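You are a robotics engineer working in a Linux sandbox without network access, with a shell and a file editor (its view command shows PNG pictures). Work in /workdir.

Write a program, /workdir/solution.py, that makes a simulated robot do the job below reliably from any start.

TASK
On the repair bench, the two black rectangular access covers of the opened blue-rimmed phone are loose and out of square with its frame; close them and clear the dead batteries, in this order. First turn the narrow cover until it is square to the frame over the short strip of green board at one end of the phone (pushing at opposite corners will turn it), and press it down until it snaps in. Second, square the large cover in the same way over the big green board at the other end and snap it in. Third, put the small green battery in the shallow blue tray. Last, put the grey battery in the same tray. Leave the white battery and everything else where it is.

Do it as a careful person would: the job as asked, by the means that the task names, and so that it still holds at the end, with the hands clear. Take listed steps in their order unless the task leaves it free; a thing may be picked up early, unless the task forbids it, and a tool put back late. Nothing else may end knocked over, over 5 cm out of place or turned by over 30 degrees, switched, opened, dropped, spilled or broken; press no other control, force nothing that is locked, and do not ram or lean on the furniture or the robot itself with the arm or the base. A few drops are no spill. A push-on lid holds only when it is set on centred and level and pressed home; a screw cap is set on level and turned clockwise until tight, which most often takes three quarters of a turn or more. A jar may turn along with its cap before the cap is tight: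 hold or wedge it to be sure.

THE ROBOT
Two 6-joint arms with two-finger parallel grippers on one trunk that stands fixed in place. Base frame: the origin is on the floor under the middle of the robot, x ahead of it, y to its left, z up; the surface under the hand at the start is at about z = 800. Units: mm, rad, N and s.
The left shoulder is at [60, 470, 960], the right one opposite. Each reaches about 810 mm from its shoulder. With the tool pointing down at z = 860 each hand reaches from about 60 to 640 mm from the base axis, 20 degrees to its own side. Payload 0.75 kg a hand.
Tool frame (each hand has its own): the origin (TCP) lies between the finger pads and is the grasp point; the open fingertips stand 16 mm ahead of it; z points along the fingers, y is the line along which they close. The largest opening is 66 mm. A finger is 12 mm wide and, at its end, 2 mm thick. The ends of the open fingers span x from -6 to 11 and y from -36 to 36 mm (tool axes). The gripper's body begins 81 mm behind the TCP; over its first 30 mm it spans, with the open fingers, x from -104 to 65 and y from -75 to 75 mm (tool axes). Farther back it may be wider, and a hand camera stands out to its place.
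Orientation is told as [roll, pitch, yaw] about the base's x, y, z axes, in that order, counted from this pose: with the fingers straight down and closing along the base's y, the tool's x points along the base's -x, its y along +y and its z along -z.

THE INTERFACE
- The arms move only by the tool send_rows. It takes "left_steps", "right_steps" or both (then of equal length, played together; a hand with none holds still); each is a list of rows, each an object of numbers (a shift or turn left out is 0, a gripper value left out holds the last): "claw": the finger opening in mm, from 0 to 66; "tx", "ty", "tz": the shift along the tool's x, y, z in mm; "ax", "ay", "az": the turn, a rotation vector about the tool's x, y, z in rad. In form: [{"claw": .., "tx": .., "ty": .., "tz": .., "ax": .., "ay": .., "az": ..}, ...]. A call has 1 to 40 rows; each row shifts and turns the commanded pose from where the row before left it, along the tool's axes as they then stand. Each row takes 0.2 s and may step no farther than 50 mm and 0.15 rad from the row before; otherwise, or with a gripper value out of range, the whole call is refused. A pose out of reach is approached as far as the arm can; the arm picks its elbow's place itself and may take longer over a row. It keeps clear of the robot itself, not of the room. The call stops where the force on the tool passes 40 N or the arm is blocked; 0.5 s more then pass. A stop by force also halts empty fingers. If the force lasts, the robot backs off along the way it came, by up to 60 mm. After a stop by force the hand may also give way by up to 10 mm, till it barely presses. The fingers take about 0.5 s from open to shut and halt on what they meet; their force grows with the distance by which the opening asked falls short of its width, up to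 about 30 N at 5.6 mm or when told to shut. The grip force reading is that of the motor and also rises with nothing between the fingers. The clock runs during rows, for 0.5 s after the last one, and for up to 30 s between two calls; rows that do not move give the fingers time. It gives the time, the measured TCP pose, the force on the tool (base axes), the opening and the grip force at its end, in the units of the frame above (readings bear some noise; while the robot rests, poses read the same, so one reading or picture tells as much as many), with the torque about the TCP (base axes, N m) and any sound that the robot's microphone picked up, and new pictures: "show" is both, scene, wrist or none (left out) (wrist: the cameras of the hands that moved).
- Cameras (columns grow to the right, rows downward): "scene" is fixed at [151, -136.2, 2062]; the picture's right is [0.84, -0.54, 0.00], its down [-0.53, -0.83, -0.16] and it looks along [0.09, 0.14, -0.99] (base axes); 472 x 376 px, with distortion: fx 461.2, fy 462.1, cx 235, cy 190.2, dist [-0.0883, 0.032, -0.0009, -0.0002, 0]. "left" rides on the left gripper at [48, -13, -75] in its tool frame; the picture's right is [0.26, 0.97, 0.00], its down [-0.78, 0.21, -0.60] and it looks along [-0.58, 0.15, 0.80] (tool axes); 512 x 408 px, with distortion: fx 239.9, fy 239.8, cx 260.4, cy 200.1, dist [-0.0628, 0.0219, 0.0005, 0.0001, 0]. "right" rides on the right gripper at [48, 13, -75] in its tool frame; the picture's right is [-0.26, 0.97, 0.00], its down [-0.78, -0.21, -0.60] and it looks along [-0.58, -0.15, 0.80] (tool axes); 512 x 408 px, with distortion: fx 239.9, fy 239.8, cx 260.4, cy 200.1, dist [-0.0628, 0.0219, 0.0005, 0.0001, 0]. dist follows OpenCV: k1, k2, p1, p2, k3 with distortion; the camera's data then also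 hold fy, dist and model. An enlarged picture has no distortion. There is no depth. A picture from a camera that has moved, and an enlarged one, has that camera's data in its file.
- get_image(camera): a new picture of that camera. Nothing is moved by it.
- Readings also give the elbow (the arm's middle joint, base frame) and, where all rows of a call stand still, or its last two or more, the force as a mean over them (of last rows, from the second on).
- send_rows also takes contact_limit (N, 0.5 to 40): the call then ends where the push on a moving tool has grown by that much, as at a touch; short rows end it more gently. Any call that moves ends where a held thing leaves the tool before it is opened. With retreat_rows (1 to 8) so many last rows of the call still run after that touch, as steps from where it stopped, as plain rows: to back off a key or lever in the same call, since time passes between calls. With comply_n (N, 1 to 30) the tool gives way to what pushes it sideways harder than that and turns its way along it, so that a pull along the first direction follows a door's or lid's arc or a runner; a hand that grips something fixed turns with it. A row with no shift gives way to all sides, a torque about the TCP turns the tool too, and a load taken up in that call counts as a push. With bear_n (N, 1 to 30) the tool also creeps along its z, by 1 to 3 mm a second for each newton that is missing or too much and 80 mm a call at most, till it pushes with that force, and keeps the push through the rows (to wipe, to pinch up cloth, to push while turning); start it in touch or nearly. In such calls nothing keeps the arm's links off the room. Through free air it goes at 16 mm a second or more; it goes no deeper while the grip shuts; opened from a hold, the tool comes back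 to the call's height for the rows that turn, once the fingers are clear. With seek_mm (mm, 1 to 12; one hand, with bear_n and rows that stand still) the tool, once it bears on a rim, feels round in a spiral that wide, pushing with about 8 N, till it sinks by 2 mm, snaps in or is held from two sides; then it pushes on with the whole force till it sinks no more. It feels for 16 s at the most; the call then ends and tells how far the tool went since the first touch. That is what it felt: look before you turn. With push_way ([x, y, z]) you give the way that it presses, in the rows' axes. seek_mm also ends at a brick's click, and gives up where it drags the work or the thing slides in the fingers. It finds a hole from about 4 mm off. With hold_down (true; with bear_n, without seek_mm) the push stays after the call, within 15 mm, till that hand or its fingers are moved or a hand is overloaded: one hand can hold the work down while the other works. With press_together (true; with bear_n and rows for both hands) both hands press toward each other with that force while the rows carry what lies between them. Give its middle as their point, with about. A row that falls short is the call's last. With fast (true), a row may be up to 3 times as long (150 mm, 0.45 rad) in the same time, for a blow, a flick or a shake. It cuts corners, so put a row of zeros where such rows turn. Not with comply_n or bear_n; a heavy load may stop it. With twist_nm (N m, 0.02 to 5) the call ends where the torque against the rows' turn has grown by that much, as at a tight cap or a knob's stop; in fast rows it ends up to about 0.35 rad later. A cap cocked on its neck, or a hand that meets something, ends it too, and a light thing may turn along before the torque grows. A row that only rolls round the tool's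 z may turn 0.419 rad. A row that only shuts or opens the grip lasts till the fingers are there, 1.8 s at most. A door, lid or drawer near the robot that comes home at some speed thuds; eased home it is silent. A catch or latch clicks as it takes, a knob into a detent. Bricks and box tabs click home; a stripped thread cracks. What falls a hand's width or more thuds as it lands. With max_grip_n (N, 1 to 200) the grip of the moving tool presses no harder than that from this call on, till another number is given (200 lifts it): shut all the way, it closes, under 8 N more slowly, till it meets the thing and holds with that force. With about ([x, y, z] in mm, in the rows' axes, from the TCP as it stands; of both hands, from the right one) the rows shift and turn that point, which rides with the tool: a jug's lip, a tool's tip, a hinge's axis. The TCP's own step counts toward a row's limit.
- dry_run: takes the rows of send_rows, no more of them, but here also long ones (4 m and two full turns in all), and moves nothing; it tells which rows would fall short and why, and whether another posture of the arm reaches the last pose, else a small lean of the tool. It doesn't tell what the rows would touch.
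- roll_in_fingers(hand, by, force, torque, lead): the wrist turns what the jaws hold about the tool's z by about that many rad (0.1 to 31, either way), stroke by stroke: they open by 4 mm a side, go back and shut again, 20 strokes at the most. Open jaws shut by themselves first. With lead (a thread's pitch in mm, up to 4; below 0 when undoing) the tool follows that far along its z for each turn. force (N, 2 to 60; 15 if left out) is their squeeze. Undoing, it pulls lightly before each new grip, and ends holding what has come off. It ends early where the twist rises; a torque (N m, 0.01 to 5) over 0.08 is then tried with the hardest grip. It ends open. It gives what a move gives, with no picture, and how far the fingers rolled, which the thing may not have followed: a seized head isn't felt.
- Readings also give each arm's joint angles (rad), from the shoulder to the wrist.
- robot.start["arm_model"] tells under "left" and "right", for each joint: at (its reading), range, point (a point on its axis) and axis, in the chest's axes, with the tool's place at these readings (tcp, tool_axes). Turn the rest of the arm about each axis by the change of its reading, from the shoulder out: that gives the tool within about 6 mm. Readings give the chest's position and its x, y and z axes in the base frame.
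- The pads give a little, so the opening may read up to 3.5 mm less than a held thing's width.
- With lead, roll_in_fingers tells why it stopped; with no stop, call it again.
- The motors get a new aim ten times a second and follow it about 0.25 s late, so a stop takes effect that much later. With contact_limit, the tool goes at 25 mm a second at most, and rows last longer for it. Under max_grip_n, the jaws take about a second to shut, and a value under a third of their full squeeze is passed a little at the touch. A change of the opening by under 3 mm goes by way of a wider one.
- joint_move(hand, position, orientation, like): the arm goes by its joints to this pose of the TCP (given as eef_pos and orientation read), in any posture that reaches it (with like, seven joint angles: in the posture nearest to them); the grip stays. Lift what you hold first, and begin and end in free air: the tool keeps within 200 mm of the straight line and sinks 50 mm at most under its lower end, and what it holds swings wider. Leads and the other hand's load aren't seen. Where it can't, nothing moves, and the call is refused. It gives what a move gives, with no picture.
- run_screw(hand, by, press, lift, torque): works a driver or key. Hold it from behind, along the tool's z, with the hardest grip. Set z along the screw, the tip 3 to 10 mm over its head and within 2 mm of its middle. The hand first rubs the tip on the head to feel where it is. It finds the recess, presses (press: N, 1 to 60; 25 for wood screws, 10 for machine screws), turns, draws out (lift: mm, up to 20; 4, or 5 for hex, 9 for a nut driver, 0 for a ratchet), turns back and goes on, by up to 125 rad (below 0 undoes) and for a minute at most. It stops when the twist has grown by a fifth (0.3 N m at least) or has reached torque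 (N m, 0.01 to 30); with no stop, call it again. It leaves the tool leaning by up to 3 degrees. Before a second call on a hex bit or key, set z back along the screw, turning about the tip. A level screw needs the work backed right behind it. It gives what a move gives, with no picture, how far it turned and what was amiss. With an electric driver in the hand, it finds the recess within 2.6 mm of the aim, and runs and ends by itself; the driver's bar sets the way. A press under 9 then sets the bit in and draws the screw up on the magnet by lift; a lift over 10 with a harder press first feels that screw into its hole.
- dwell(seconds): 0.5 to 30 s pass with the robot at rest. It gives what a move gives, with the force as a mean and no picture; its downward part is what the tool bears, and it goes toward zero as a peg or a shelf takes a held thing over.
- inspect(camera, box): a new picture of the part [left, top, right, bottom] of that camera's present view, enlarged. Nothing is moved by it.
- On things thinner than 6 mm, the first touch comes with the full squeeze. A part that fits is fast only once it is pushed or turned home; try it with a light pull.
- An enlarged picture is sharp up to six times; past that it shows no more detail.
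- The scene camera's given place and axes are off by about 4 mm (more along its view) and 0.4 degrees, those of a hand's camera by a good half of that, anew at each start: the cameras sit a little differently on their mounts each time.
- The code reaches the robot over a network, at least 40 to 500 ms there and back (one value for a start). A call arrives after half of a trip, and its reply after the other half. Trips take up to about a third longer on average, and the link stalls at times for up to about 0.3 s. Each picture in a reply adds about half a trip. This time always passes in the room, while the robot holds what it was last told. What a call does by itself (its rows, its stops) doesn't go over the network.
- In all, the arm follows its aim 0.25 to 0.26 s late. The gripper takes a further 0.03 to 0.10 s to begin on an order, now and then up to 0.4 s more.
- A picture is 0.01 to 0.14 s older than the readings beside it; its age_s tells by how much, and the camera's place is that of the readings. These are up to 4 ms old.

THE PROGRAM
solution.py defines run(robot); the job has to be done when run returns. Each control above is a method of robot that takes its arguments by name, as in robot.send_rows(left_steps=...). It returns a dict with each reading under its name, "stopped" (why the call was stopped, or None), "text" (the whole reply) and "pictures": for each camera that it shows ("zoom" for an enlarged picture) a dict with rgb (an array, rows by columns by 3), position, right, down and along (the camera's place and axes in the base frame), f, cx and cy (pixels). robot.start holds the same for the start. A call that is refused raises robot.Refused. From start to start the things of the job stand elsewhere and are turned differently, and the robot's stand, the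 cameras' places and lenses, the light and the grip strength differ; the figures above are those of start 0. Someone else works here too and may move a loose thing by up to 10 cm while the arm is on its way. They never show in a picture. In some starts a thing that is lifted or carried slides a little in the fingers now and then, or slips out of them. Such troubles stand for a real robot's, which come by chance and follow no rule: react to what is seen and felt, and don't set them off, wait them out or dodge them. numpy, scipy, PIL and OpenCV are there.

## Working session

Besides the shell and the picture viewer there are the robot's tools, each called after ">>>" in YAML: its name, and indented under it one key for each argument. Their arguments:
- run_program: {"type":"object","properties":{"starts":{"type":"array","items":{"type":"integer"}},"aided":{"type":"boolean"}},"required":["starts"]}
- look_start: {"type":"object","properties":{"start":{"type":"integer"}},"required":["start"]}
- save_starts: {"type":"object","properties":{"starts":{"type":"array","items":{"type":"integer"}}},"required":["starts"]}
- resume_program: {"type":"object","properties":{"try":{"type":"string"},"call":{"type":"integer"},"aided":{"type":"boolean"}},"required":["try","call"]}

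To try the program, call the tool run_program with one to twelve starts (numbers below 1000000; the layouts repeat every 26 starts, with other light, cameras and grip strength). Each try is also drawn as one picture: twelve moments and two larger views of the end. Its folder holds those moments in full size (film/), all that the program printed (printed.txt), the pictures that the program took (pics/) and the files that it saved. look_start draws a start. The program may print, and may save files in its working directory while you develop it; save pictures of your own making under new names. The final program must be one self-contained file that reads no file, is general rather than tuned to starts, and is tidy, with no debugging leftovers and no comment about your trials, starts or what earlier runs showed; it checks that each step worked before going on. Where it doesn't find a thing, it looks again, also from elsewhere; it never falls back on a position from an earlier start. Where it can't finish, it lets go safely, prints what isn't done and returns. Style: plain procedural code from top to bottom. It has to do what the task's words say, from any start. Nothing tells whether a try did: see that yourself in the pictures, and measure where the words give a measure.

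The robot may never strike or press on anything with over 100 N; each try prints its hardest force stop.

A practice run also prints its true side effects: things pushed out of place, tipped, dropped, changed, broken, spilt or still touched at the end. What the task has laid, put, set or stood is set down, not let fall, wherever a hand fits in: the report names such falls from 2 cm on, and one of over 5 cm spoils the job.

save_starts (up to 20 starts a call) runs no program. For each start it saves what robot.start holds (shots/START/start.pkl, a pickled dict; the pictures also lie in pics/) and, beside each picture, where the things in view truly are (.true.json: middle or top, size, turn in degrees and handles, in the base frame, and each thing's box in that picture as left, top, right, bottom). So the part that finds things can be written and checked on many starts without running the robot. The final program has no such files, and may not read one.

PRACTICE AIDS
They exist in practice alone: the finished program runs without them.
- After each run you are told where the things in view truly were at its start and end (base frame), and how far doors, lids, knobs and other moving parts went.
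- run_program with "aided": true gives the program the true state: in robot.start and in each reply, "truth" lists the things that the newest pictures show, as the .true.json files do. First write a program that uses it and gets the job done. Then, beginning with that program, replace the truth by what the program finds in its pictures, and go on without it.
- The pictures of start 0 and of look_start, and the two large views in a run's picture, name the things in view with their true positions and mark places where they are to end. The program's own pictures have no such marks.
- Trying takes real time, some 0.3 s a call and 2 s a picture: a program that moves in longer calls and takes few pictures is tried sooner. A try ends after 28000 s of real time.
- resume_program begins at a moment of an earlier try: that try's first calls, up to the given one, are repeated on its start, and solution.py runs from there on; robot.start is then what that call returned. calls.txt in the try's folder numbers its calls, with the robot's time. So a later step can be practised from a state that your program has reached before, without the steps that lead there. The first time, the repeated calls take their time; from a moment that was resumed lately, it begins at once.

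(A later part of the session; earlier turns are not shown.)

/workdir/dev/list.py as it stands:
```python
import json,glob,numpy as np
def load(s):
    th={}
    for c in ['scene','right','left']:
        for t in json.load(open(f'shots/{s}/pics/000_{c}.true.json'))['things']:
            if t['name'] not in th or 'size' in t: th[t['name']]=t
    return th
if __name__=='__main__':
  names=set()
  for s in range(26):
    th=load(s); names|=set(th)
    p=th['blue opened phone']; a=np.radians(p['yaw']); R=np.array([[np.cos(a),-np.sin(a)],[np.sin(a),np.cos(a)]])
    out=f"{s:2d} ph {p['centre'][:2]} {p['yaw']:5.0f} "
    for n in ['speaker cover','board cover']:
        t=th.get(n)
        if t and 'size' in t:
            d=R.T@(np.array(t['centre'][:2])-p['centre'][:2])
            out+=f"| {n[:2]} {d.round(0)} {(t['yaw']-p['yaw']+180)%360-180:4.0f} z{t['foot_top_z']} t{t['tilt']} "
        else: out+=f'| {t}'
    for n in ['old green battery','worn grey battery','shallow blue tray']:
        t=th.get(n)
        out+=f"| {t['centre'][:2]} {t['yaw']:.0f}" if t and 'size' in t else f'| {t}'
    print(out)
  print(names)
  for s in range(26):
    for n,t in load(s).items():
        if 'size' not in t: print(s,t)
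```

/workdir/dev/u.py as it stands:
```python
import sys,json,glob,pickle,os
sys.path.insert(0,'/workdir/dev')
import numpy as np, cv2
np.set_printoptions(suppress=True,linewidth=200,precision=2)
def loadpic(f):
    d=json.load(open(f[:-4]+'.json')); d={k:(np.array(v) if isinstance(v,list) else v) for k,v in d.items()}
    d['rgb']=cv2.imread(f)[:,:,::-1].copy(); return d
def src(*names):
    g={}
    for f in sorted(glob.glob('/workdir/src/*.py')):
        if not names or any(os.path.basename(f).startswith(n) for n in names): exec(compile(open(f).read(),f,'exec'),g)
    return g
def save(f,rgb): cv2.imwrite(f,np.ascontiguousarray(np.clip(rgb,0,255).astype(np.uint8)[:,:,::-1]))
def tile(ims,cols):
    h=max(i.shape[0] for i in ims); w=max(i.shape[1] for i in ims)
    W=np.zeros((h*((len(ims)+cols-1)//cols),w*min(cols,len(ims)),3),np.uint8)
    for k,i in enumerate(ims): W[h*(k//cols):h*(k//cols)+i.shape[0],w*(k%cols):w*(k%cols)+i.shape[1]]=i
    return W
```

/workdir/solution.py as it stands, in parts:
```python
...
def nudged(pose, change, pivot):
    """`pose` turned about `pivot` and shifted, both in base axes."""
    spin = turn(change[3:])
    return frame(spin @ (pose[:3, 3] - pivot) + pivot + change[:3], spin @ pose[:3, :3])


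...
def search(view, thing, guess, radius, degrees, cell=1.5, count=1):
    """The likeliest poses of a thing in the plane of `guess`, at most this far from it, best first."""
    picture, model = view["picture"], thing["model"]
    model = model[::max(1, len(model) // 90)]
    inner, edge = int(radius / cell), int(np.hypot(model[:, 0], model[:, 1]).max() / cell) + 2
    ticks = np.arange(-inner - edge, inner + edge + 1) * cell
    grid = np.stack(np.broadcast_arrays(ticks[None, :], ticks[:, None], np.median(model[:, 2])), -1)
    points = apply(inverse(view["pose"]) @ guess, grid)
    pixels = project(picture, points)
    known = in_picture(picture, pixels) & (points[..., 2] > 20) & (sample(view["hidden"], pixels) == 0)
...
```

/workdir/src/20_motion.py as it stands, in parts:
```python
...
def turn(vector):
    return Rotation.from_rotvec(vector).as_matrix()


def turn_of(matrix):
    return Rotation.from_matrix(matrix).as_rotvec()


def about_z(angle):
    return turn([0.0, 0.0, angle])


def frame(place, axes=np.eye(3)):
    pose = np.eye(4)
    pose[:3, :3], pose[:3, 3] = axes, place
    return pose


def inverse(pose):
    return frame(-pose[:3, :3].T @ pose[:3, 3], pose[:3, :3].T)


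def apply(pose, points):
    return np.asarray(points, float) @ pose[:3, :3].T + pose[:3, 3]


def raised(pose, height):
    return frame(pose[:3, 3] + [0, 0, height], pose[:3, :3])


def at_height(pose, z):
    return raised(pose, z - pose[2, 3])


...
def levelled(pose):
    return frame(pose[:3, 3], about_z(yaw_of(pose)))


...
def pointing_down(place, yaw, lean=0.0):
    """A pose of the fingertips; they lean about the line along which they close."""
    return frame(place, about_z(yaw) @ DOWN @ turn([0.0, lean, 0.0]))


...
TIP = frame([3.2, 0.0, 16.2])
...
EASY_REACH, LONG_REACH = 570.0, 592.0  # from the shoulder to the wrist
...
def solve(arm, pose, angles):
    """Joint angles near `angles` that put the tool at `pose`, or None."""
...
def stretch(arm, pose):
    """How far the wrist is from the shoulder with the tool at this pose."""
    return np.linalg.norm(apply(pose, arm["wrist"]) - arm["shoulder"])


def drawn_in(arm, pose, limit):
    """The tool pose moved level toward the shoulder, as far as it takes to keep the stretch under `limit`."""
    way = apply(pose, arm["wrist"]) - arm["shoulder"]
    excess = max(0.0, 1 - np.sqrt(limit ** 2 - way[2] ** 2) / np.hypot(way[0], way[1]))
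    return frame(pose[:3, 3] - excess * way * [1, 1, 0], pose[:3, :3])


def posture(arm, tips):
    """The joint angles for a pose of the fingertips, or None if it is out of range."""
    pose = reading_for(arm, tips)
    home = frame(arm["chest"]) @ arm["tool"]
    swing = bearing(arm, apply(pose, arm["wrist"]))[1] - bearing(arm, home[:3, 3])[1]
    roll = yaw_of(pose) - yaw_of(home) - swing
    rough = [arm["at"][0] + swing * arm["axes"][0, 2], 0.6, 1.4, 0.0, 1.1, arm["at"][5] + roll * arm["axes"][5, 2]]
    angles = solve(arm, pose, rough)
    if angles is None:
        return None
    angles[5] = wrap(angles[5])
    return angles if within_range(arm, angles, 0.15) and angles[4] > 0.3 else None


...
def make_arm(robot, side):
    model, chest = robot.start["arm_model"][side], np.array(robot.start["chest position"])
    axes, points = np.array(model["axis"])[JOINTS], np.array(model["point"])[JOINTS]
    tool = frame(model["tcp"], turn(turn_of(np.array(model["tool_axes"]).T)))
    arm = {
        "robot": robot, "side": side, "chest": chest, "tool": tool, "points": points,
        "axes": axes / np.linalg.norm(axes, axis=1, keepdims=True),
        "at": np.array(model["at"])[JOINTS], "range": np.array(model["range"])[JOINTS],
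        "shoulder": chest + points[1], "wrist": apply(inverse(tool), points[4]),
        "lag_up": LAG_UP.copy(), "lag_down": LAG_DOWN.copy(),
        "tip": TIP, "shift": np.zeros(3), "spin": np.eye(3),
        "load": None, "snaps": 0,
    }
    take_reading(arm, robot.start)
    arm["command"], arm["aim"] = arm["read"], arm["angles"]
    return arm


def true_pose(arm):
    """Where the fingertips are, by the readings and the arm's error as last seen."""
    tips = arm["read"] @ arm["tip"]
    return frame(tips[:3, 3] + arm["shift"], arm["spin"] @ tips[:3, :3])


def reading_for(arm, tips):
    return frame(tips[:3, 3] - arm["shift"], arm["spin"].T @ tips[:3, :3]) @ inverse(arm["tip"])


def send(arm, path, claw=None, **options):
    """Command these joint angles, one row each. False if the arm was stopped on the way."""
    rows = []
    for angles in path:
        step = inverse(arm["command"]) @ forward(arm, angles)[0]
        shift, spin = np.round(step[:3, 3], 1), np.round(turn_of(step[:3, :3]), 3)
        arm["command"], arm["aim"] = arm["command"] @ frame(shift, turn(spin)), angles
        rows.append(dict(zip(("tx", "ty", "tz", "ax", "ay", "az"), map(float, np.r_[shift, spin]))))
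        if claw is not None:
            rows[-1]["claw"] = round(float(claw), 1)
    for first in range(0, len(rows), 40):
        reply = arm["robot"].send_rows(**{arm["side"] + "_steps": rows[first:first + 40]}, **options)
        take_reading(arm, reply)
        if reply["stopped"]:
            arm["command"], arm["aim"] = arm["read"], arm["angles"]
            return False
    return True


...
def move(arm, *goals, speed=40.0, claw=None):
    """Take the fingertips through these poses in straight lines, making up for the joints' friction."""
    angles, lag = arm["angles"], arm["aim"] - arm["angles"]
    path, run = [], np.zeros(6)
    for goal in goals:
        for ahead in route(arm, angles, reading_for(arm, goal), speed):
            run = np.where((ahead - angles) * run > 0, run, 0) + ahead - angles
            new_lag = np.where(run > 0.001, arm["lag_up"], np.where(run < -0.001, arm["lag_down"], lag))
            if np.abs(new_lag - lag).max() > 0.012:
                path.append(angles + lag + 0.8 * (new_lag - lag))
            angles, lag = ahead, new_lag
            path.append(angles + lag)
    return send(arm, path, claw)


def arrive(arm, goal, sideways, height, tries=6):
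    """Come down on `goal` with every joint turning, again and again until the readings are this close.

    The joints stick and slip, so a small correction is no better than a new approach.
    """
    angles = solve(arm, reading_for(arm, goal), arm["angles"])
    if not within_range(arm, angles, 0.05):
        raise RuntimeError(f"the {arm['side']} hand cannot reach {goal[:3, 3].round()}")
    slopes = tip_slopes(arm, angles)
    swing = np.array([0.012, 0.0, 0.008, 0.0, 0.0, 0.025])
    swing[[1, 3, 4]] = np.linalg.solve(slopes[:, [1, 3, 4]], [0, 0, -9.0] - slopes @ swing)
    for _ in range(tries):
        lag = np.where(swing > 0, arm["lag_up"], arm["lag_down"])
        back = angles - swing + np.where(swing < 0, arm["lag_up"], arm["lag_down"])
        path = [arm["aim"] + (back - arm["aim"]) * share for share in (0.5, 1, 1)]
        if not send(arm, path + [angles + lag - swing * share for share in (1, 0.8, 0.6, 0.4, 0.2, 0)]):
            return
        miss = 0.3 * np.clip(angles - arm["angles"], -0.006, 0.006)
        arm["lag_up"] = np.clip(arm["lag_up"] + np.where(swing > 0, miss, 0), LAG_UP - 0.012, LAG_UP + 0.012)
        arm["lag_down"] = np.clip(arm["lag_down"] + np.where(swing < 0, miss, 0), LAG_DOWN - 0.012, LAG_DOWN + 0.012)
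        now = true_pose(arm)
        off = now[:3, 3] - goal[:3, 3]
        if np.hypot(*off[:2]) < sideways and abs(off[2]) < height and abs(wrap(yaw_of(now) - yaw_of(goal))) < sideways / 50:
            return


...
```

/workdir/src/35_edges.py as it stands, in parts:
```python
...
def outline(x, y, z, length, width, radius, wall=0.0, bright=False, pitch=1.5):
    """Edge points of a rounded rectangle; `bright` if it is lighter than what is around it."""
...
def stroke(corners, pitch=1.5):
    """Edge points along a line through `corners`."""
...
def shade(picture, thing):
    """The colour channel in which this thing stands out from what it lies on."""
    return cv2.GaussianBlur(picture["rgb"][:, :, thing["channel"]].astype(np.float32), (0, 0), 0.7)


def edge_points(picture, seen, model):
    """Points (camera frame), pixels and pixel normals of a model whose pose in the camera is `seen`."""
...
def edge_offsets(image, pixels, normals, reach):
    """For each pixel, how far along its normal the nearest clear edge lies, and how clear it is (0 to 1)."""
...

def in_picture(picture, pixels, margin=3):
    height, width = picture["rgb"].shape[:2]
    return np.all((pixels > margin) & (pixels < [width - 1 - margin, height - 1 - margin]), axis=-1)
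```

View /workdir/dev/m.png

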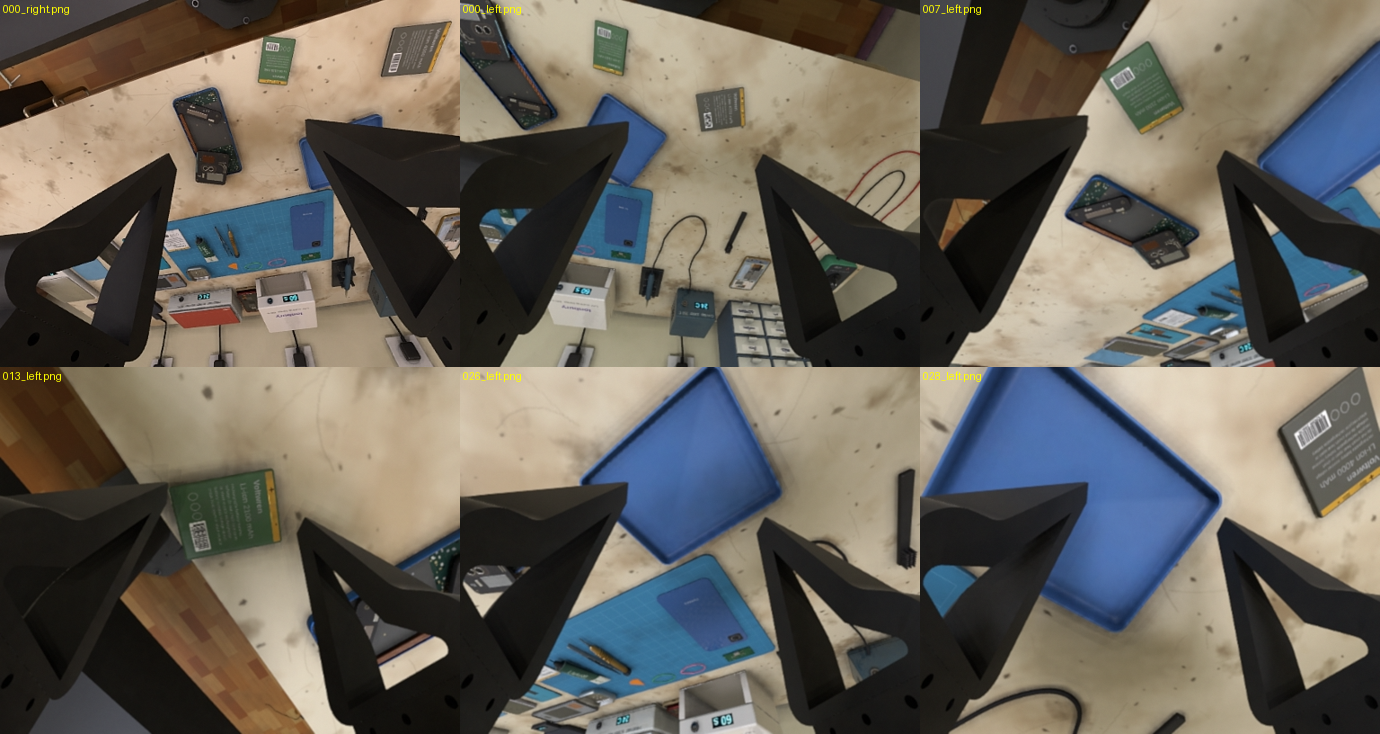

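```bash
cd /workdir && cp -r src src_old2 && cat > src/30_camera.py <<'EOF'
# ---------------------------------------------------------------- pictures


def camera_pose(picture):
    axes = np.array([picture["right"], picture["down"], picture["along"]], float).T
    return frame(picture["position"], turn(turn_of(axes)))


def project(picture, points):
    """Pixels of points given in the camera's own frame."""
    ray = points[..., :2] / np.maximum(points[..., 2:], 1.0)
    x, y = ray[..., 0], ray[..., 1]
    if picture.get("dist") is not None:
        k1, k2, p1, p2, k3 = picture["dist"]
        r = np.minimum(x * x + y * y, 3.0)
        gain = 1 + r * (k1 + r * (k2 + r * k3))
        x, y = (x * gain + 2 * p1 * x * y + p2 * (r + 2 * x * x),
                y * gain + 2 * p2 * x * y + p1 * (r + 2 * y * y))
    return np.stack([picture["f"] * x + picture["cx"], picture.get("fy", picture["f"]) * y + picture["cy"]], -1)


def sample(image, pixels):
    """The image's values at a two-dimensional array of pixels."""
    pixels = np.clip(pixels, -1e4, 1e4).astype(np.float32)
    return cv2.remap(image, pixels[..., 0], pixels[..., 1], cv2.INTER_LINEAR, borderMode=cv2.BORDER_REPLICATE)


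def plain_view(picture):
    """A view is a picture with its camera's pose, the point about which that may be turned, and a mask."""
    return {"picture": picture, "pose": camera_pose(picture), "pivot": MIDDLE[:3, 3],
            "hidden": np.zeros(picture["rgb"].shape[:2], np.uint8)}


def hiding(view, bodies):
    """The view with all masked that lies behind these sets of points."""
    mask = np.zeros_like(view["hidden"])
    for points in bodies:
        pixels = np.clip(project(view["picture"], apply(inverse(view["pose"]), points)), -3000, 3000)
        cv2.fillConvexPoly(mask, cv2.convexHull(np.round(pixels).astype(np.int32)), 255)
    return dict(view, hidden=view["hidden"] | cv2.dilate(mask, np.ones((5, 5), np.uint8)))


def in_view(view, points):
    """Which of a two-dimensional array of points (camera frame) can be seen."""
    pixels = project(view["picture"], points)
    inside = np.all((pixels > 3) & (pixels < np.array(view["hidden"].shape[::-1]) - 4), axis=-1)
    return inside & (points[..., 2] > 20) & (sample(view["hidden"], pixels) == 0)


EOF
python3 - <<'EOF'
s=open('/workdir/src/35_edges.py').read()
i=s.index('def in_picture')
open('/workdir/src/35_edges.py','w').write(s[:i])
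EOF
cat > src/40_things.py <<'EOF'
# ---------------------------------------------------------------- the things of the job (mm)

BENCH = 800.0
MIDDLE = frame([400.0, 40.0, BENCH])  # of the part of the bench that the hands reach

# One finger, with y counted outward from its face: its outline as the camera sees it, and two hulls.
FINGER_EDGES = [[(-18.3, 3.7, -36.8), (-4.75, 0, 0), (4.75, 0, 0)], [(4.75, 2.77, 0), (11.0, 17.0, -31.8)]]
FINGER_HULLS = [
    [(-5, 0, 0), (5, 0, 0), (5, 3, 0), (-30, 5, -66), (16, 0, -56), (16, 28, -56), (-30, 40, -66)],
    [(16, 0, -56), (16, 28, -56), (24, 0, -62), (24, 34, -62), (24, 0, -80), (24, 60, -80), (-30, 5, -75), (-30, 60, -75)],
]

# Colours, as the logarithms of green over red and of blue over red.
GREY, GREEN, BLUE, YELLOW, ORANGE = (0, -0.1), (0.35, 0), (0.4, 0.8), (-0.25, -0.9), (-0.5, -0.8)


def eye(x, y, z, radius=1.9):
    return outline(x, y, z, 2 * radius, 2 * radius, radius, bright=True)


def plate(x, y, z, length, width):
    return outline(x, y, z, length, width, 0, bright=True)


def patch(x, y, z, length, width, colour):
    xs, ys = np.meshgrid(np.linspace(-0.5, 0.5, 7) * length + x, np.linspace(-0.5, 0.5, 7) * width + y)
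    return np.stack([xs, ys, np.full_like(xs, z)], -1), colour


def make_thing(name, size, edges, patches=(), **more):
    """A thing's frame has its origin in the middle of its underside."""
    return {"name": name, "size": size, "model": np.vstack(edges), "patches": patches, "channel": 0, "pose": None, **more}


def make_things():
    ribbon = plate(31.8, -18, 5.6, 5.5, 60)
    phone = make_thing(
        "phone", (74, 157, 7), [outline(0, 0, 5.95, 74, 157, 8.9, wall=5.5, pitch=2.0), ribbon[ribbon[:, 0] < 29.1]],
        [patch(0, -5, 2, 40, 60, GREY), patch(31.5, -18, 5.6, 2, 56, ORANGE)])
    narrow = make_thing(
        "narrow cover", (69, 20.6, 3.7),
        [plate(3.0, 2.97, 3.9, 31.7, 6.6), plate(-21.0, 6.5, 4.05, 8.9, 3.25), plate(12.45, -5.3, 3.8, 8.4, 2.1),
         eye(-28.05, -3, 3.7), eye(28.05, -3, 3.7)], seat=frame([0, -66.0, 3.5]))
    large = make_thing(
        "large cover", (69, 58, 3.7),
        [plate(17.07, 7.86, 3.8, 15.85, 29.9), plate(-19.7, -7.26, 3.8, 13.5, 20.5), plate(17.07, -14.26, 3.8, 8.9, 3.4),
         eye(-0.2, -1.2, 4.4, 4.5), eye(-0.2, -11.2, 4.4, 4.5), eye(-29.2, 20.85, 3.7), eye(29.2, -25.3, 3.5)],
        seat=frame([0, 47.2, 3.5]))
    green = make_thing(
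        "green battery", (44, 60, 4.6), [outline(0, 0, 4.4, 44, 60, 1.5, wall=4.0)],
        [patch(0, 0, 4.6, 36, 40, GREEN), patch(0, 26.5, 4.6, 36, 2, YELLOW)], channel=2)
    grey = make_thing(
        "grey battery", (61, 73, 4.6), [outline(0, 0, 4.4, 61, 73, 1.5, wall=4.0)],
        [patch(0, 0, 4.6, 52, 52, GREY), patch(0, 32.7, 4.6, 52, 2, YELLOW)], channel=2)
    tray = make_thing(
        "tray", (115, 135, 13), [outline(0, 0, 12.5, 115, 135, 7, wall=12, pitch=2.5)],
        [patch(-45, 0, 2, 6, 110, BLUE), patch(45, 0, 2, 6, 110, BLUE)])
    return {"phone": phone, "narrow": narrow, "large": large, "green": green, "grey": grey, "tray": tray}


def corners(thing, pose):
    """The corners of a thing's box at this pose."""
    return apply(pose, np.array([(x, y, z) for x in (-0.5, 0.5) for y in (-0.5, 0.5) for z in (0, 1)]) * thing["size"])


def both_fingers(points, width):
    points = np.array(points, float) + [0, width / 2, 0]
    return points * [1, -1, 1], points[::-1]


EOF
cat > src/45_fit.py <<'EOF'
# ---------------------------------------------------------------- finding things in a view

# Doubts: how far a pose may be off, as three shifts (mm) and three turns (degrees) in base axes.
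FIXED = [0.001] * 6
LEVEL = [4, 4, 0.01, 0.01, 0.01, 4]
LOOSE = [3, 3, 2, 3, 3, 4]
HAND_CAMERA = [0.01, 0.01, 3, 1, 1, 0.01]
SCENE_CAMERA = [0.01, 0.01, 5, 0.2, 0.2, 0.01]
HALF_TURN = frame([0, 0, 0], about_z(np.pi))


def nudged(pose, change, pivot):
    """`pose` turned about `pivot` and shifted, both in base axes."""
    spin = turn(change[3:])
    return frame(spin @ (pose[:3, 3] - pivot) + pivot + change[:3], spin @ pose[:3, :3])


def colour_error(view, thing, seen):
    """How far the colours of a thing's patches are from the right ones; a hidden patch counts as middling."""
    errors = []
    for points, colour in thing["patches"]:
        points = apply(seen, points)
        rgb = np.log(sample(view["picture"]["rgb"], project(view["picture"], points))[in_view(view, points)] + 5.0)
        errors.append(np.linalg.norm(np.median(rgb[:, 1:] - rgb[:, :1], axis=0) - colour) if len(rgb) > 12 else 0.3)
    return max(errors, default=0.0)


def fit(view, thing, guess, doubt, camera_doubt, reaches):
    """Adjust a thing's pose, and the camera's, until its model lies on edges at most `reaches` pixels away.

    Tells the share of the model that is "shown", and the share of that which the picture bears out ("match").
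    """
    picture = view["picture"]
    image = shade(picture, thing)
    stiffness = (np.r_[camera_doubt, doubt] * np.tile(np.repeat([1, np.pi / 180], 3), 2)) ** -2.0
    camera, pose, change = view["pose"], guess, np.zeros(12)
    for reach in reaches:
        points, pixels, normals = edge_points(picture, inverse(camera) @ pose, thing["model"])
        visible = in_view(view, points[None])[0]
        offset, clear = edge_offsets(image, pixels, normals, reach)
        pull = np.stack([np.sum((project(picture, points + axis / 100) - pixels) * normals, 1) * 100 for axis in camera[:3, :3]], 1)
        points = apply(camera, points)
        slope = np.hstack([-pull, np.cross(pull, points - view["pivot"]), pull, np.cross(points - guess[:3, 3], pull)])
        step = np.zeros(12)
        for scale in (reach, reach / 2, reach / 3, reach / 3):
            robust = slope.T * clear * visible / (1 + ((offset - slope @ step) / scale) ** 2) ** 2
            step = np.linalg.solve(robust @ slope + np.diag(stiffness), robust @ offset - stiffness * change)
        change += step
        camera, pose = nudged(view["pose"], change[:6], view["pivot"]), nudged(guess, change[6:], guess[:3, 3])
    match = np.sum(visible & (clear > 0.3) & (np.abs(offset) < 0.7 * reach)) / max(visible.sum(), 12)
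    return {"camera": camera, "pose": pose, "shown": visible.mean(), "match": match,
            "colour": colour_error(view, thing, inverse(camera) @ pose)}


def merit(result):
    return result["match"] + 0.3 * result["shown"] - 0.5 * max(0.0, result["colour"] - 0.2)


def search(view, thing, guess, radius, degrees, cell, count=1):
    """The likeliest poses of a thing in the plane of `guess`, at most this far from it, best first."""
    picture, model = view["picture"], thing["model"]
    model = model[::max(1, len(model) // 90)]
    inner, edge = int(radius / cell), int(np.hypot(model[:, 0], model[:, 1]).max() / cell) + 2
    ticks = np.arange(-inner - edge, inner + edge + 1) * cell
    grid = np.stack(np.broadcast_arrays(ticks[None, :], ticks[:, None], np.median(model[:, 2])), -1)
    points = apply(inverse(view["pose"]) @ guess, grid)
    plan = cv2.GaussianBlur(np.log(sample(shade(picture, thing), project(picture, points)) + 20), (0, 0), 0.6)
    along_y, along_x = np.gradient(plan)
    strength, known = np.hypot(along_x, along_y), in_view(view, points)
    maps = []
    for angle in np.arange(24) * np.pi / 12:
        agree = (along_x * np.cos(angle) + along_y * np.sin(angle)) / (strength + 1e-6)
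        score = np.clip(agree * 5 - 4, 0, 1) * np.clip(strength / 0.07, 0, 1)
        score = cv2.GaussianBlur(cv2.dilate(score.astype(np.float32), np.ones((2, 2), np.uint8)), (0, 0), 0.8)
        maps.append(np.where(known, score, 0.3).astype(np.float32))
    side, steps = 2 * inner + 1, int(np.radians(degrees) * edge / 1.5)
    yaws = np.arange(-steps, steps + 1) * 1.5 / edge
    scores = np.zeros((len(yaws), side, side), np.float32)
    for total, yaw in zip(scores, yaws):
        cells = np.ceil(model[:, :2] @ about_z(yaw)[:2, :2].T / cell).astype(int) + edge
        ways = np.round((np.arctan2(-model[:, 3], model[:, 4]) + yaw) * 12 / np.pi).astype(int) % 24
        for (column, row), way in zip(cells, ways):
            total += maps[way][row:row + side, column:column + side]
    best, best_yaw, poses = scores.max(axis=0), scores.argmax(axis=0), []
    while len(poses) < count and best.max() > 0:
        row, column = np.unravel_index(best.argmax(), best.shape)
        poses.append(guess @ frame([(column - inner) * cell, (row - inner) * cell, 0], about_z(yaws[best_yaw[row, column]])))
        cv2.circle(best, (int(column), int(row)), 8, -1, -1)
    return poses


EOF
cat > dev/w1.py <<'EOF'
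from u import *
import time
globals().update(src('1','2','3','4'))
from list import load
KEY={'phone':'blue opened phone','narrow':'speaker cover','large':'board cover','green':'old green battery','grey':'worn grey battery','tray':'shallow blue tray'}
def truth_things(s):
    T=make_things(); th=load(s)
    for k,n in KEY.items():
        t=th[n]; T[k]['pose']=frame(t['centre'][:2]+[t['foot_top_z'][0]],about_z(np.radians(t['yaw'])))
    return T
def chroma(view,thing,seen):
    o=[]
    for points,colour in thing['patches']:
        points=apply(seen,points); rgb=np.log(sample(view["picture"]["rgb"], project(view["picture"], points))[in_view(view, points)] + 5.0)
        o+=list(np.median(rgb[:,1:]-rgb[:,:1],axis=0)) if len(rgb)>12 else [np.nan]*2
    return o
if __name__=='__main__':
  C={}
  for s in range(26):
    st=pickle.load(open(f'shots/{s}/start.pkl','rb')); T=truth_things(s)
    for cam in ('scene','left','right'):
        v=plain_view(st['pictures'][cam])
        for k in ('phone','green','grey','tray'):
            t=T[k]; cd=SCENE_CAMERA if cam=='scene' else [0.01,0.01,5,2,2,0.01]
            g=search(v,t,t['pose'],25,6,2)
            if not g: continue
            r=fit(v,t,g[0],LEVEL,cd,(4,3,2,1.5,1.5))
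            if r['match']>0.85 and r['shown']>0.9: C.setdefault((k,cam=='scene'),[]).append(chroma(v,t,inverse(r['camera'])@r['pose'])+chroma(v,t,inverse(r['camera'])@r['pose']@HALF_TURN)[2:])
  for k in sorted(C):
    a=np.array(C[k]); print(k,len(a)); print(np.nanpercentile(a,[0,10,50,90,100],axis=0))
EOF
python3 dev/w1.py
```

```text
('green', False) 25
[[ 0.12 -0.21 -0.27 -0.95  0.14 -0.22]
 [ 0.2  -0.11 -0.2  -0.88  0.2  -0.14]
 [ 0.24 -0.01 -0.16 -0.76  0.25 -0.04]
 [ 0.27  0.07 -0.1  -0.59  0.29  0.03]
 [ 0.3   0.08 -0.08 -0.49  0.3   0.05]]
('green', True) 24
[[ 0.08 -0.1  -0.15 -0.61  0.05 -0.15]
 [ 0.11 -0.04 -0.12 -0.6   0.08 -0.12]
 [ 0.18  0.01 -0.07 -0.4   0.15 -0.05]
 [ 0.24  0.12  0.02 -0.18  0.22  0.07]
 [ 0.28  0.16  0.06 -0.09  0.27  0.13]]
('grey', False) 19
[[-0.15 -0.33 -0.31 -1.03 -0.17 -0.39]
 [-0.05 -0.16 -0.24 -0.9  -0.06 -0.21]
 [-0.01 -0.07 -0.2  -0.82 -0.02 -0.09]
 [ 0.02 -0.03 -0.16 -0.7   0.02 -0.05]
 [ 0.03  0.   -0.14 -0.62  0.02 -0.02]]
('grey', True) 21
[[-0.12 -0.24 -0.27 -0.75 -0.14 -0.27]
 [-0.05 -0.15 -0.2  -0.68 -0.07 -0.23]
 [-0.01 -0.06 -0.15 -0.58 -0.02 -0.11]
 [ 0.05  0.07 -0.09 -0.37  0.04  0.03]
 [ 0.06  0.11 -0.04 -0.18  0.05  0.08]]
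('phone', False) 16
[[-0.09 -0.16 -0.45 -0.88 -0.03 -0.08]
 [-0.06 -0.15 -0.43 -0.78 -0.02 -0.06]
 [-0.03 -0.07 -0.38 -0.66  0.02  0.04]
 [ 0.03  0.03 -0.32 -0.58  0.07  0.12]
 [ 0.06  0.09 -0.31 -0.56  0.08  0.14]]
('phone', True) 6
[[-0.07 -0.12 -0.33 -0.57 -0.03 -0.01]
 [-0.05 -0.09 -0.3  -0.5  -0.01  0.02]
 [-0.01 -0.04 -0.21 -0.3   0.06  0.12]
 [ 0.04  0.08 -0.14 -0.18  0.1   0.22]
 [ 0.06  0.11 -0.13 -0.16  0.13  0.26]]
('tray', False) 7
[[0.3  0.6  0.3  0.61 0.3  0.6 ]
 [0.31 0.65 0.32 0.68 0.31 0.65]
 [0.39 0.78 0.39 0.78 0.39 0.78]
 [0.41 0.85 0.43 0.88 0.41 0.85]
 [0.42 0.88 0.44 0.89 0.42 0.88]]
('tray', True) 13
[[0.19 0.52 0.19 0.51 0.19 0.52]
 [0.27 0.64 0.24 0.61 0.27 0.64]
 [0.34 0.71 0.34 0.72 0.34 0.71]
 [0.35 0.76 0.38 0.78 0.35 0.76]
 [0.37 0.8  0.39 0.82 0.37 0.8 ]]
```

```bash
cd /workdir && sed -i 's/^GREY, GREEN, BLUE, YELLOW, ORANGE = .*/GREY, GREEN, BLUE, YELLOW, ORANGE = (0, -0.08), (0.22, 0), (0.35, 0.74), (-0.16, -0.65), (-0.32, -0.55)/' src/40_things.py && cat > dev/k2.py <<'EOF'
from w1 import *
class R: pass
r=R(); r.start=pickle.load(open('shots/0/start.pkl','rb')); A=[make_arm(r,s) for s in ('left','right')]
print(A[0]['range'],A[0]['wrist'],A[0]['shoulder'],A[0]['at'])
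def best(poses_list,yaws,lean):
    o=[]
    for a in A:
        for y in yaws:
            for l in {lean,-lean}:
              for poses in poses_list:
                g=pointing_down([0,0,0.5],y,l); s=max(stretch(a,reading_for(a,p@g)) for p in poses)
                if s<602 and not all(posture(a,p@g) is not None for p in poses): s+=1000
                o.append((round(s),a['side'][0]))
    return min(o)
for s in range(26):
    T=truth_things(s); P=T['phone']['pose']; o=f'{s:2d}'
    for k in ('narrow','large'):
        o+=f' | {k[:3]} '+' '.join('%d%s'%best([[T[k]['pose'],P@T[k]['seat']]],(0,np.pi),l) for l in (0,0.15,0.3))
    for k,y in (('green',35),('grey',24)):
        L=[[T[k]['pose'],T['tray']['pose']@frame([0,sy*y,2],about_z(f*np.pi/2))] for sy in (1,-1) for f in (1,-1)]
        o+=f' | {k} '+' '.join('%d%s'%best(L,(np.pi/2,-np.pi/2),l) for l in (0,0.25,0.5))
        if k=='green': o+=' / %d%s'%best(L,(0,np.pi),0.5)
    print(o)
EOF
python3 dev/k2.py
```

```text
[[-3.05  3.05]
 [-1.82  1.22]
 [ 0.03  3.11]
 [-3.05  3.05]
 [-1.83  2.2 ]
 [-3.05  3.05]] [  -0.08    0.02 -199.81] [ 60.  469.9 960.1] [0.88 0.16 1.33 0.   1.66 0.88]
 0 | nar 426r 394r 366r | lar 487r 497r 512r | green 539l 505l 475l / 466l | grey 548l 514l 484l
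 1 | nar 528r 510r 493r | lar 584r 558r 534r | green 552l 521l 496l / 471l | grey 561l 531l 505l
 2 | nar 519r 492r 467r | lar 525r 502r 495r | green 510l 469l 432l / 452l | grey 517l 476l 440l
 3 | nar 554r 536r 519r | lar 477r 488r 500r | green 554l 521l 492l / 493l | grey 562l 530l 502l
 4 | nar 527r 502r 482r | lar 571r 547r 524r | green 532l 492l 456l / 470l | grey 539l 500l 464l
 5 | nar 529r 522r 517r | lar 422r 430r 441r | green 551l 532l 518l / 454l | grey 561l 543l 529l
 6 | nar 461r 430r 399r | lar 468r 455r 444r | green 571l 541l 515l / 490l | grey 580l 550l 525l
 7 | nar 555r 545r 551r | lar 458r 442r 428r | green 483l 455l 431l / 400l | grey 492l 464l 441l
 8 | nar 484r 482r 482r | lar 373r 378r 384r | green 609r 568r 530r / 537l | grey 606l 561l 524l
 9 | nar 469r 460r 467r | lar 571r 561r 558r | green 545l 495l 447l / 522l | grey 441l 395l 466l
10 | nar 494r 468r 448r | lar 426r 432r 440r | green 519l 479l 442l / 461l | grey 526l 486l 450l
11 | nar 612r 593r 584r | lar 553r 525r 496r | green 576l 531l 490l / 529l | grey 582l 538l 497l
12 | nar 446r 445r 456r | lar 549r 522r 511r | green 606l 569l 552l / 541l | grey 614l 577l 545l
13 | nar 511r 491r 481r | lar 460r 430r 401r | green 484l 462l 446l / 399l | grey 494l 473l 456l
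14 | nar 418r 400r 399r | lar 518r 518r 523r | green 502l 478l 459l / 412l | grey 468l 447l 431l
15 | nar 514r 507r 516r | lar 616r 603r 678r | green 623l 590r 574l / 491r | grey 497l 457l 424l
16 | nar 465r 449r 444r | lar 397r 370r 343r | green 526l 478l 436l / 490l | grey 519l 480l 445l
17 | nar 445r 415r 396r | lar 528r 543r 560r | green 560l 509l 460l / 540l | grey 563l 513l 464l
18 | nar 487r 456r 423r | lar 497r 482r 468r | green 490l 454l 422l / 420l | grey 498l 462l 431l
19 | nar 510r 511r 520r | lar 607r 586r 574r | green 512l 494l 481l / 414l | grey 507l 488l 473l
20 | nar 503r 499r 497r | lar 590r 558r 539r | green 510l 487l 468l / 420l | grey 479l 452l 516l
21 | nar 472r 444r 420r | lar 470r 445r 438r | green 556l 518l 483l / 491l | grey 564l 526l 492l
22 | nar 472r 449r 442r | lar 568r 575r 584r | green 563l 523l 487l / 502l | grey 570l 531l 495l
23 | nar 490r 461r 448r | lar 580r 591r 605r | green 605l 568l 535l / 561l | grey 613l 576l 544l
24 | nar 555r 553r 555l | lar 444r 440r 438r | green 486l 457l 433l / 525l | grey 495l 467l 443l
25 | nar 486r 455r 425r | lar 522r 517r 521r | green 545l 496l 450l / 513l | grey 549l 500l 516l
```

```bash
cd /workdir && python3 - <<'EOF'
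s=open('src/20_motion.py').read()
s=s.replace('''    """Command these joint angles, one row each. False if the arm was stopped on the way."""''','''    """Command these joint angles, one row each."""''')
s=s.replace('''            arm["command"], arm["aim"] = arm["read"], arm["angles"]
            return False
    return True
''','''            arm["command"], arm["aim"] = arm["read"], arm["angles"]
            raise RuntimeError(f"the {arm['side']} hand was stopped: {reply['stopped']}")
''')
s=s.replace('''    return send(arm, path, claw)''','''    send(arm, path, claw)''')
s=s.replace('''        if not send(arm, path + [angles + lag - swing * share for share in (1, 0.8, 0.6, 0.4, 0.2, 0)]):
            return
''','''        send(arm, path + [angles + lag - swing * share for share in (1, 0.8, 0.6, 0.4, 0.2, 0)])
''')
s=s.replace('''def posture(arm, tips):
    """The joint angles for a pose of the fingertips, or None if it is out of range."""
    pose = reading_for(arm, tips)
''','''def within_reach(arm, tips):
    """A pose of the fingertips, drawn in if the arm would have to stretch for it."""
    pose = reading_for(arm, tips)
    return frame(tips[:3, 3] + (drawn_in(arm, pose, EASY_REACH) - pose)[:3, 3], tips[:3, :3])


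def posture(arm, tips):
    """The joint angles for a pose of the fingertips, or None if they are out of range."""
    pose = reading_for(arm, tips)
''')
s=s.replace('''"load": None, "snaps": 0,''','''"snaps": 0,''')
open('src/20_motion.py','w').write(s)
s=open('src/40_things.py').read()
s=s.replace('''seat=frame([0, -66.0, 3.5]))''','''
        base="phone", seat=frame([0, -66.0, 3.5]))''').replace('''3.7)], \n''','''3.7)],\n''')
s=s.replace('''        seat=frame([0, 47.2, 3.5]))''','''        base="phone", seat=frame([0, 47.2, 3.5]))''')
s=s.replace('''patch(0, 26.5, 4.6, 36, 2, YELLOW)], channel=2)''','''patch(0, 26.5, 4.6, 36, 2, YELLOW)], channel=2, base="tray", slot=35)''')
s=s.replace('''patch(0, 32.7, 4.6, 52, 2, YELLOW)], channel=2)''','''patch(0, 32.7, 4.6, 52, 2, YELLOW)], channel=2, base="tray", slot=24)''')
s=s.replace('''    return {"name": name, "size": size, "model": np.vstack(edges), "patches": patches, "channel": 0, "pose": None, **more}''','''    return {"name": name, "size": np.array(size), "model": np.vstack(edges), "patches": patches, "channel": 0,
            "base": None, "pose": None, "hand": None, **more}''')
s=s.replace('''patch(31.5, -18, 5.6, 2, 56, ORANGE)])''','''patch(31.5, -18, 5.6, 2, 56, ORANGE)], bare_spot=[0, -5, 2])''')
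s=s.replace('''patch(45, 0, 2, 6, 110, BLUE)])''','''patch(45, 0, 2, 6, 110, BLUE)], bare_spot=[0, 0, 2])''')
open('src/40_things.py','w').write(s)
EOF
cat > src/50_look.py <<'EOF'
def credible(result):
    return result["match"] > 0.62 and result["shown"] > 0.25 and result["colour"] < 0.45


def best_fit(view, thing, guesses, doubt, camera_doubt, reaches):
    results = [fit(view, thing, guess, doubt, camera_doubt, reaches) for guess in guesses]
    return max(filter(credible, results), key=merit, default=None)


def find_anywhere(view, thing, middle, radius, camera_doubt):
    """The best fit of a thing that lies on the bench within `radius` of `middle`, or None."""
    guesses = search(view, thing, at_height(levelled(middle), BENCH), radius, 180, 2.0, 5)
    return best_fit(view, thing, guesses + [guess @ HALF_TURN for guess in guesses], LEVEL, camera_doubt, (4, 3, 2, 2, 1.5))


def find_level(view, thing):
    """The fit of a thing on the bench, near its last place or farther off; it also corrects the camera's pose."""
    guesses = search(view, thing, at_height(levelled(thing["pose"]), BENCH), 18, 12, 1.5, 2)
    near = best_fit(view, thing, guesses, LEVEL, HAND_CAMERA, (7, 5, 3, 2, 2, 1.5))
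    if near and near["match"] > 0.8:
        return near
    far = find_anywhere(view, thing, thing["pose"], 130, HAND_CAMERA)
    return far if far and (not near or merit(far) > merit(near) + 0.1) else near


def find_loose(view, thing, base):
    """The fit of a thing that is held, or that lies in or on its base in any way."""
    reaches, near = (3, 2.5, 2, 1.5, 1.5), None
    if thing["pose"] is not None:
        starts = [raised(thing["pose"], height) for height in (0, -3.5, 3.5)]
        guesses = [guess for start in starts for guess in search(view, thing, start, 7, 10, 0.8)]
        near = best_fit(view, thing, guesses, LOOSE, FIXED, reaches)
    if thing["hand"] or (near and near["match"] > 0.8):
        return near
    starts = [raised(base["pose"], height) for height in (0.5, 4, 7.5)]
    guesses = [guess for start in starts for guess in search(view, thing, start, 120, 180, 1.2, 3)]
    guesses += [guess @ HALF_TURN for guess in guesses]
    far = best_fit(view, thing, guesses, LOOSE, FIXED, reaches)
    return far if far and (not near or merit(far) > merit(near) + 0.1) else near


# ---------------------------------------------------------------- looking

LOOK_HEIGHT = 60.0  # of the fingertips over the bench


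def measure_tips(arm, picture):
    """Find the open fingertips in a hand camera's picture: this fixes where they are for that camera."""
    edges = [stroke(finger, 1.0) for edge in FINGER_EDGES for finger in both_fingers(edge, arm["width"])]
    fingers, view = make_thing("fingers", (0, 0, 0), edges), plain_view(picture)
    guesses = [arm["read"] @ TIP @ frame(shift) for shift in np.vstack([np.zeros(3), 3 * np.eye(3), -3 * np.eye(3)])]
    best = best_fit(view, fingers, guesses, [4, 4, 4, 0.1, 0.1, 0.1], FIXED, (10, 7, 5, 3, 2, 2, 1.5))
    if best and best["match"] > arm["tip match"]:
        arm["tip"], arm["tip match"] = inverse(arm["read"]) @ best["pose"], best["match"]


def hand_picture(arm):
    return arm["robot"].get_image(camera=arm["side"])["pictures"][arm["side"]]


def hand_view(arm):
    tips, view = true_pose(arm), plain_view(hand_picture(arm))
    view.update(pose=tips @ inverse(arm["read"] @ arm["tip"]) @ view["pose"], pivot=tips[:3, 3])
    return hiding(view, [apply(tips, finger) for hull in FINGER_HULLS for finger in both_fingers(hull, arm["width"])])


def scene_view(robot):
    """An enlarged picture of the bench within the hands' reach."""
    camera = robot.start["pictures"]["scene"]
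    area = apply(MIDDLE, [(x, y, 0) for x in (-230, 230) for y in (-340, 360)])
    pixels = project(camera, apply(inverse(camera_pose(camera)), area))
    box = np.r_[np.maximum(pixels.min(axis=0), 0), np.minimum(pixels.max(axis=0), camera["rgb"].shape[1::-1])]
    return plain_view(robot.inspect(camera="scene", box=[int(value) for value in box])["pictures"]["zoom"])


def is_over(thing, base):
    if thing["hand"] or thing["pose"] is None:
        return True
    return np.all(np.abs(apply(inverse(base["pose"]), thing["pose"][:3, 3])[:2]) < base["size"][:2] / 2 + 15)


def see(arm, things, thing):
    """Measure a thing from where the hand is, together with the phone or tray that it is on or over.

    The thing on the bench gives the camera's true height and tilt, and so the arm's error.
    """
    view, base, riders = hand_view(arm), thing, []
    if thing["base"] and is_over(thing, things[thing["base"]]):
        base = things[thing["base"]]
        riders = [other for other in things.values() if other["base"] == thing["base"] and is_over(other, base)]
    if thing["hand"]:
        thing["pose"] = true_pose(arm) @ thing["in hand"]
    found = find_level(hiding(view, [corners(rider) for rider in riders if rider["pose"] is not None]), base)
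    if not found:
        raise Lost(base)
    read = arm["read"] @ arm["tip"]
    tips = found["camera"] @ inverse(view["pose"]) @ true_pose(arm)
    arm["shift"], arm["spin"] = tips[:3, 3] - read[:3, 3], tips[:3, :3] @ read[:3, :3].T
    carried, base["pose"], view["pose"] = found["pose"] @ inverse(base["pose"]), found["pose"], found["camera"]
    for rider in riders:
        if rider["pose"] is not None:
            rider["pose"] = tips @ rider["in hand"] if rider["hand"] else carried @ rider["pose"]
    for rider in riders:
        found = find_loose(view, rider, base) if rider is thing or rider["pose"] is None else None
        if found:
            rider["pose"] = found["pose"]
        elif rider is thing:
            raise Lost(thing)
    if thing["hand"]:
        thing["in hand"] = inverse(tips) @ thing["pose"]


EOF
```

```text
(no output)
```

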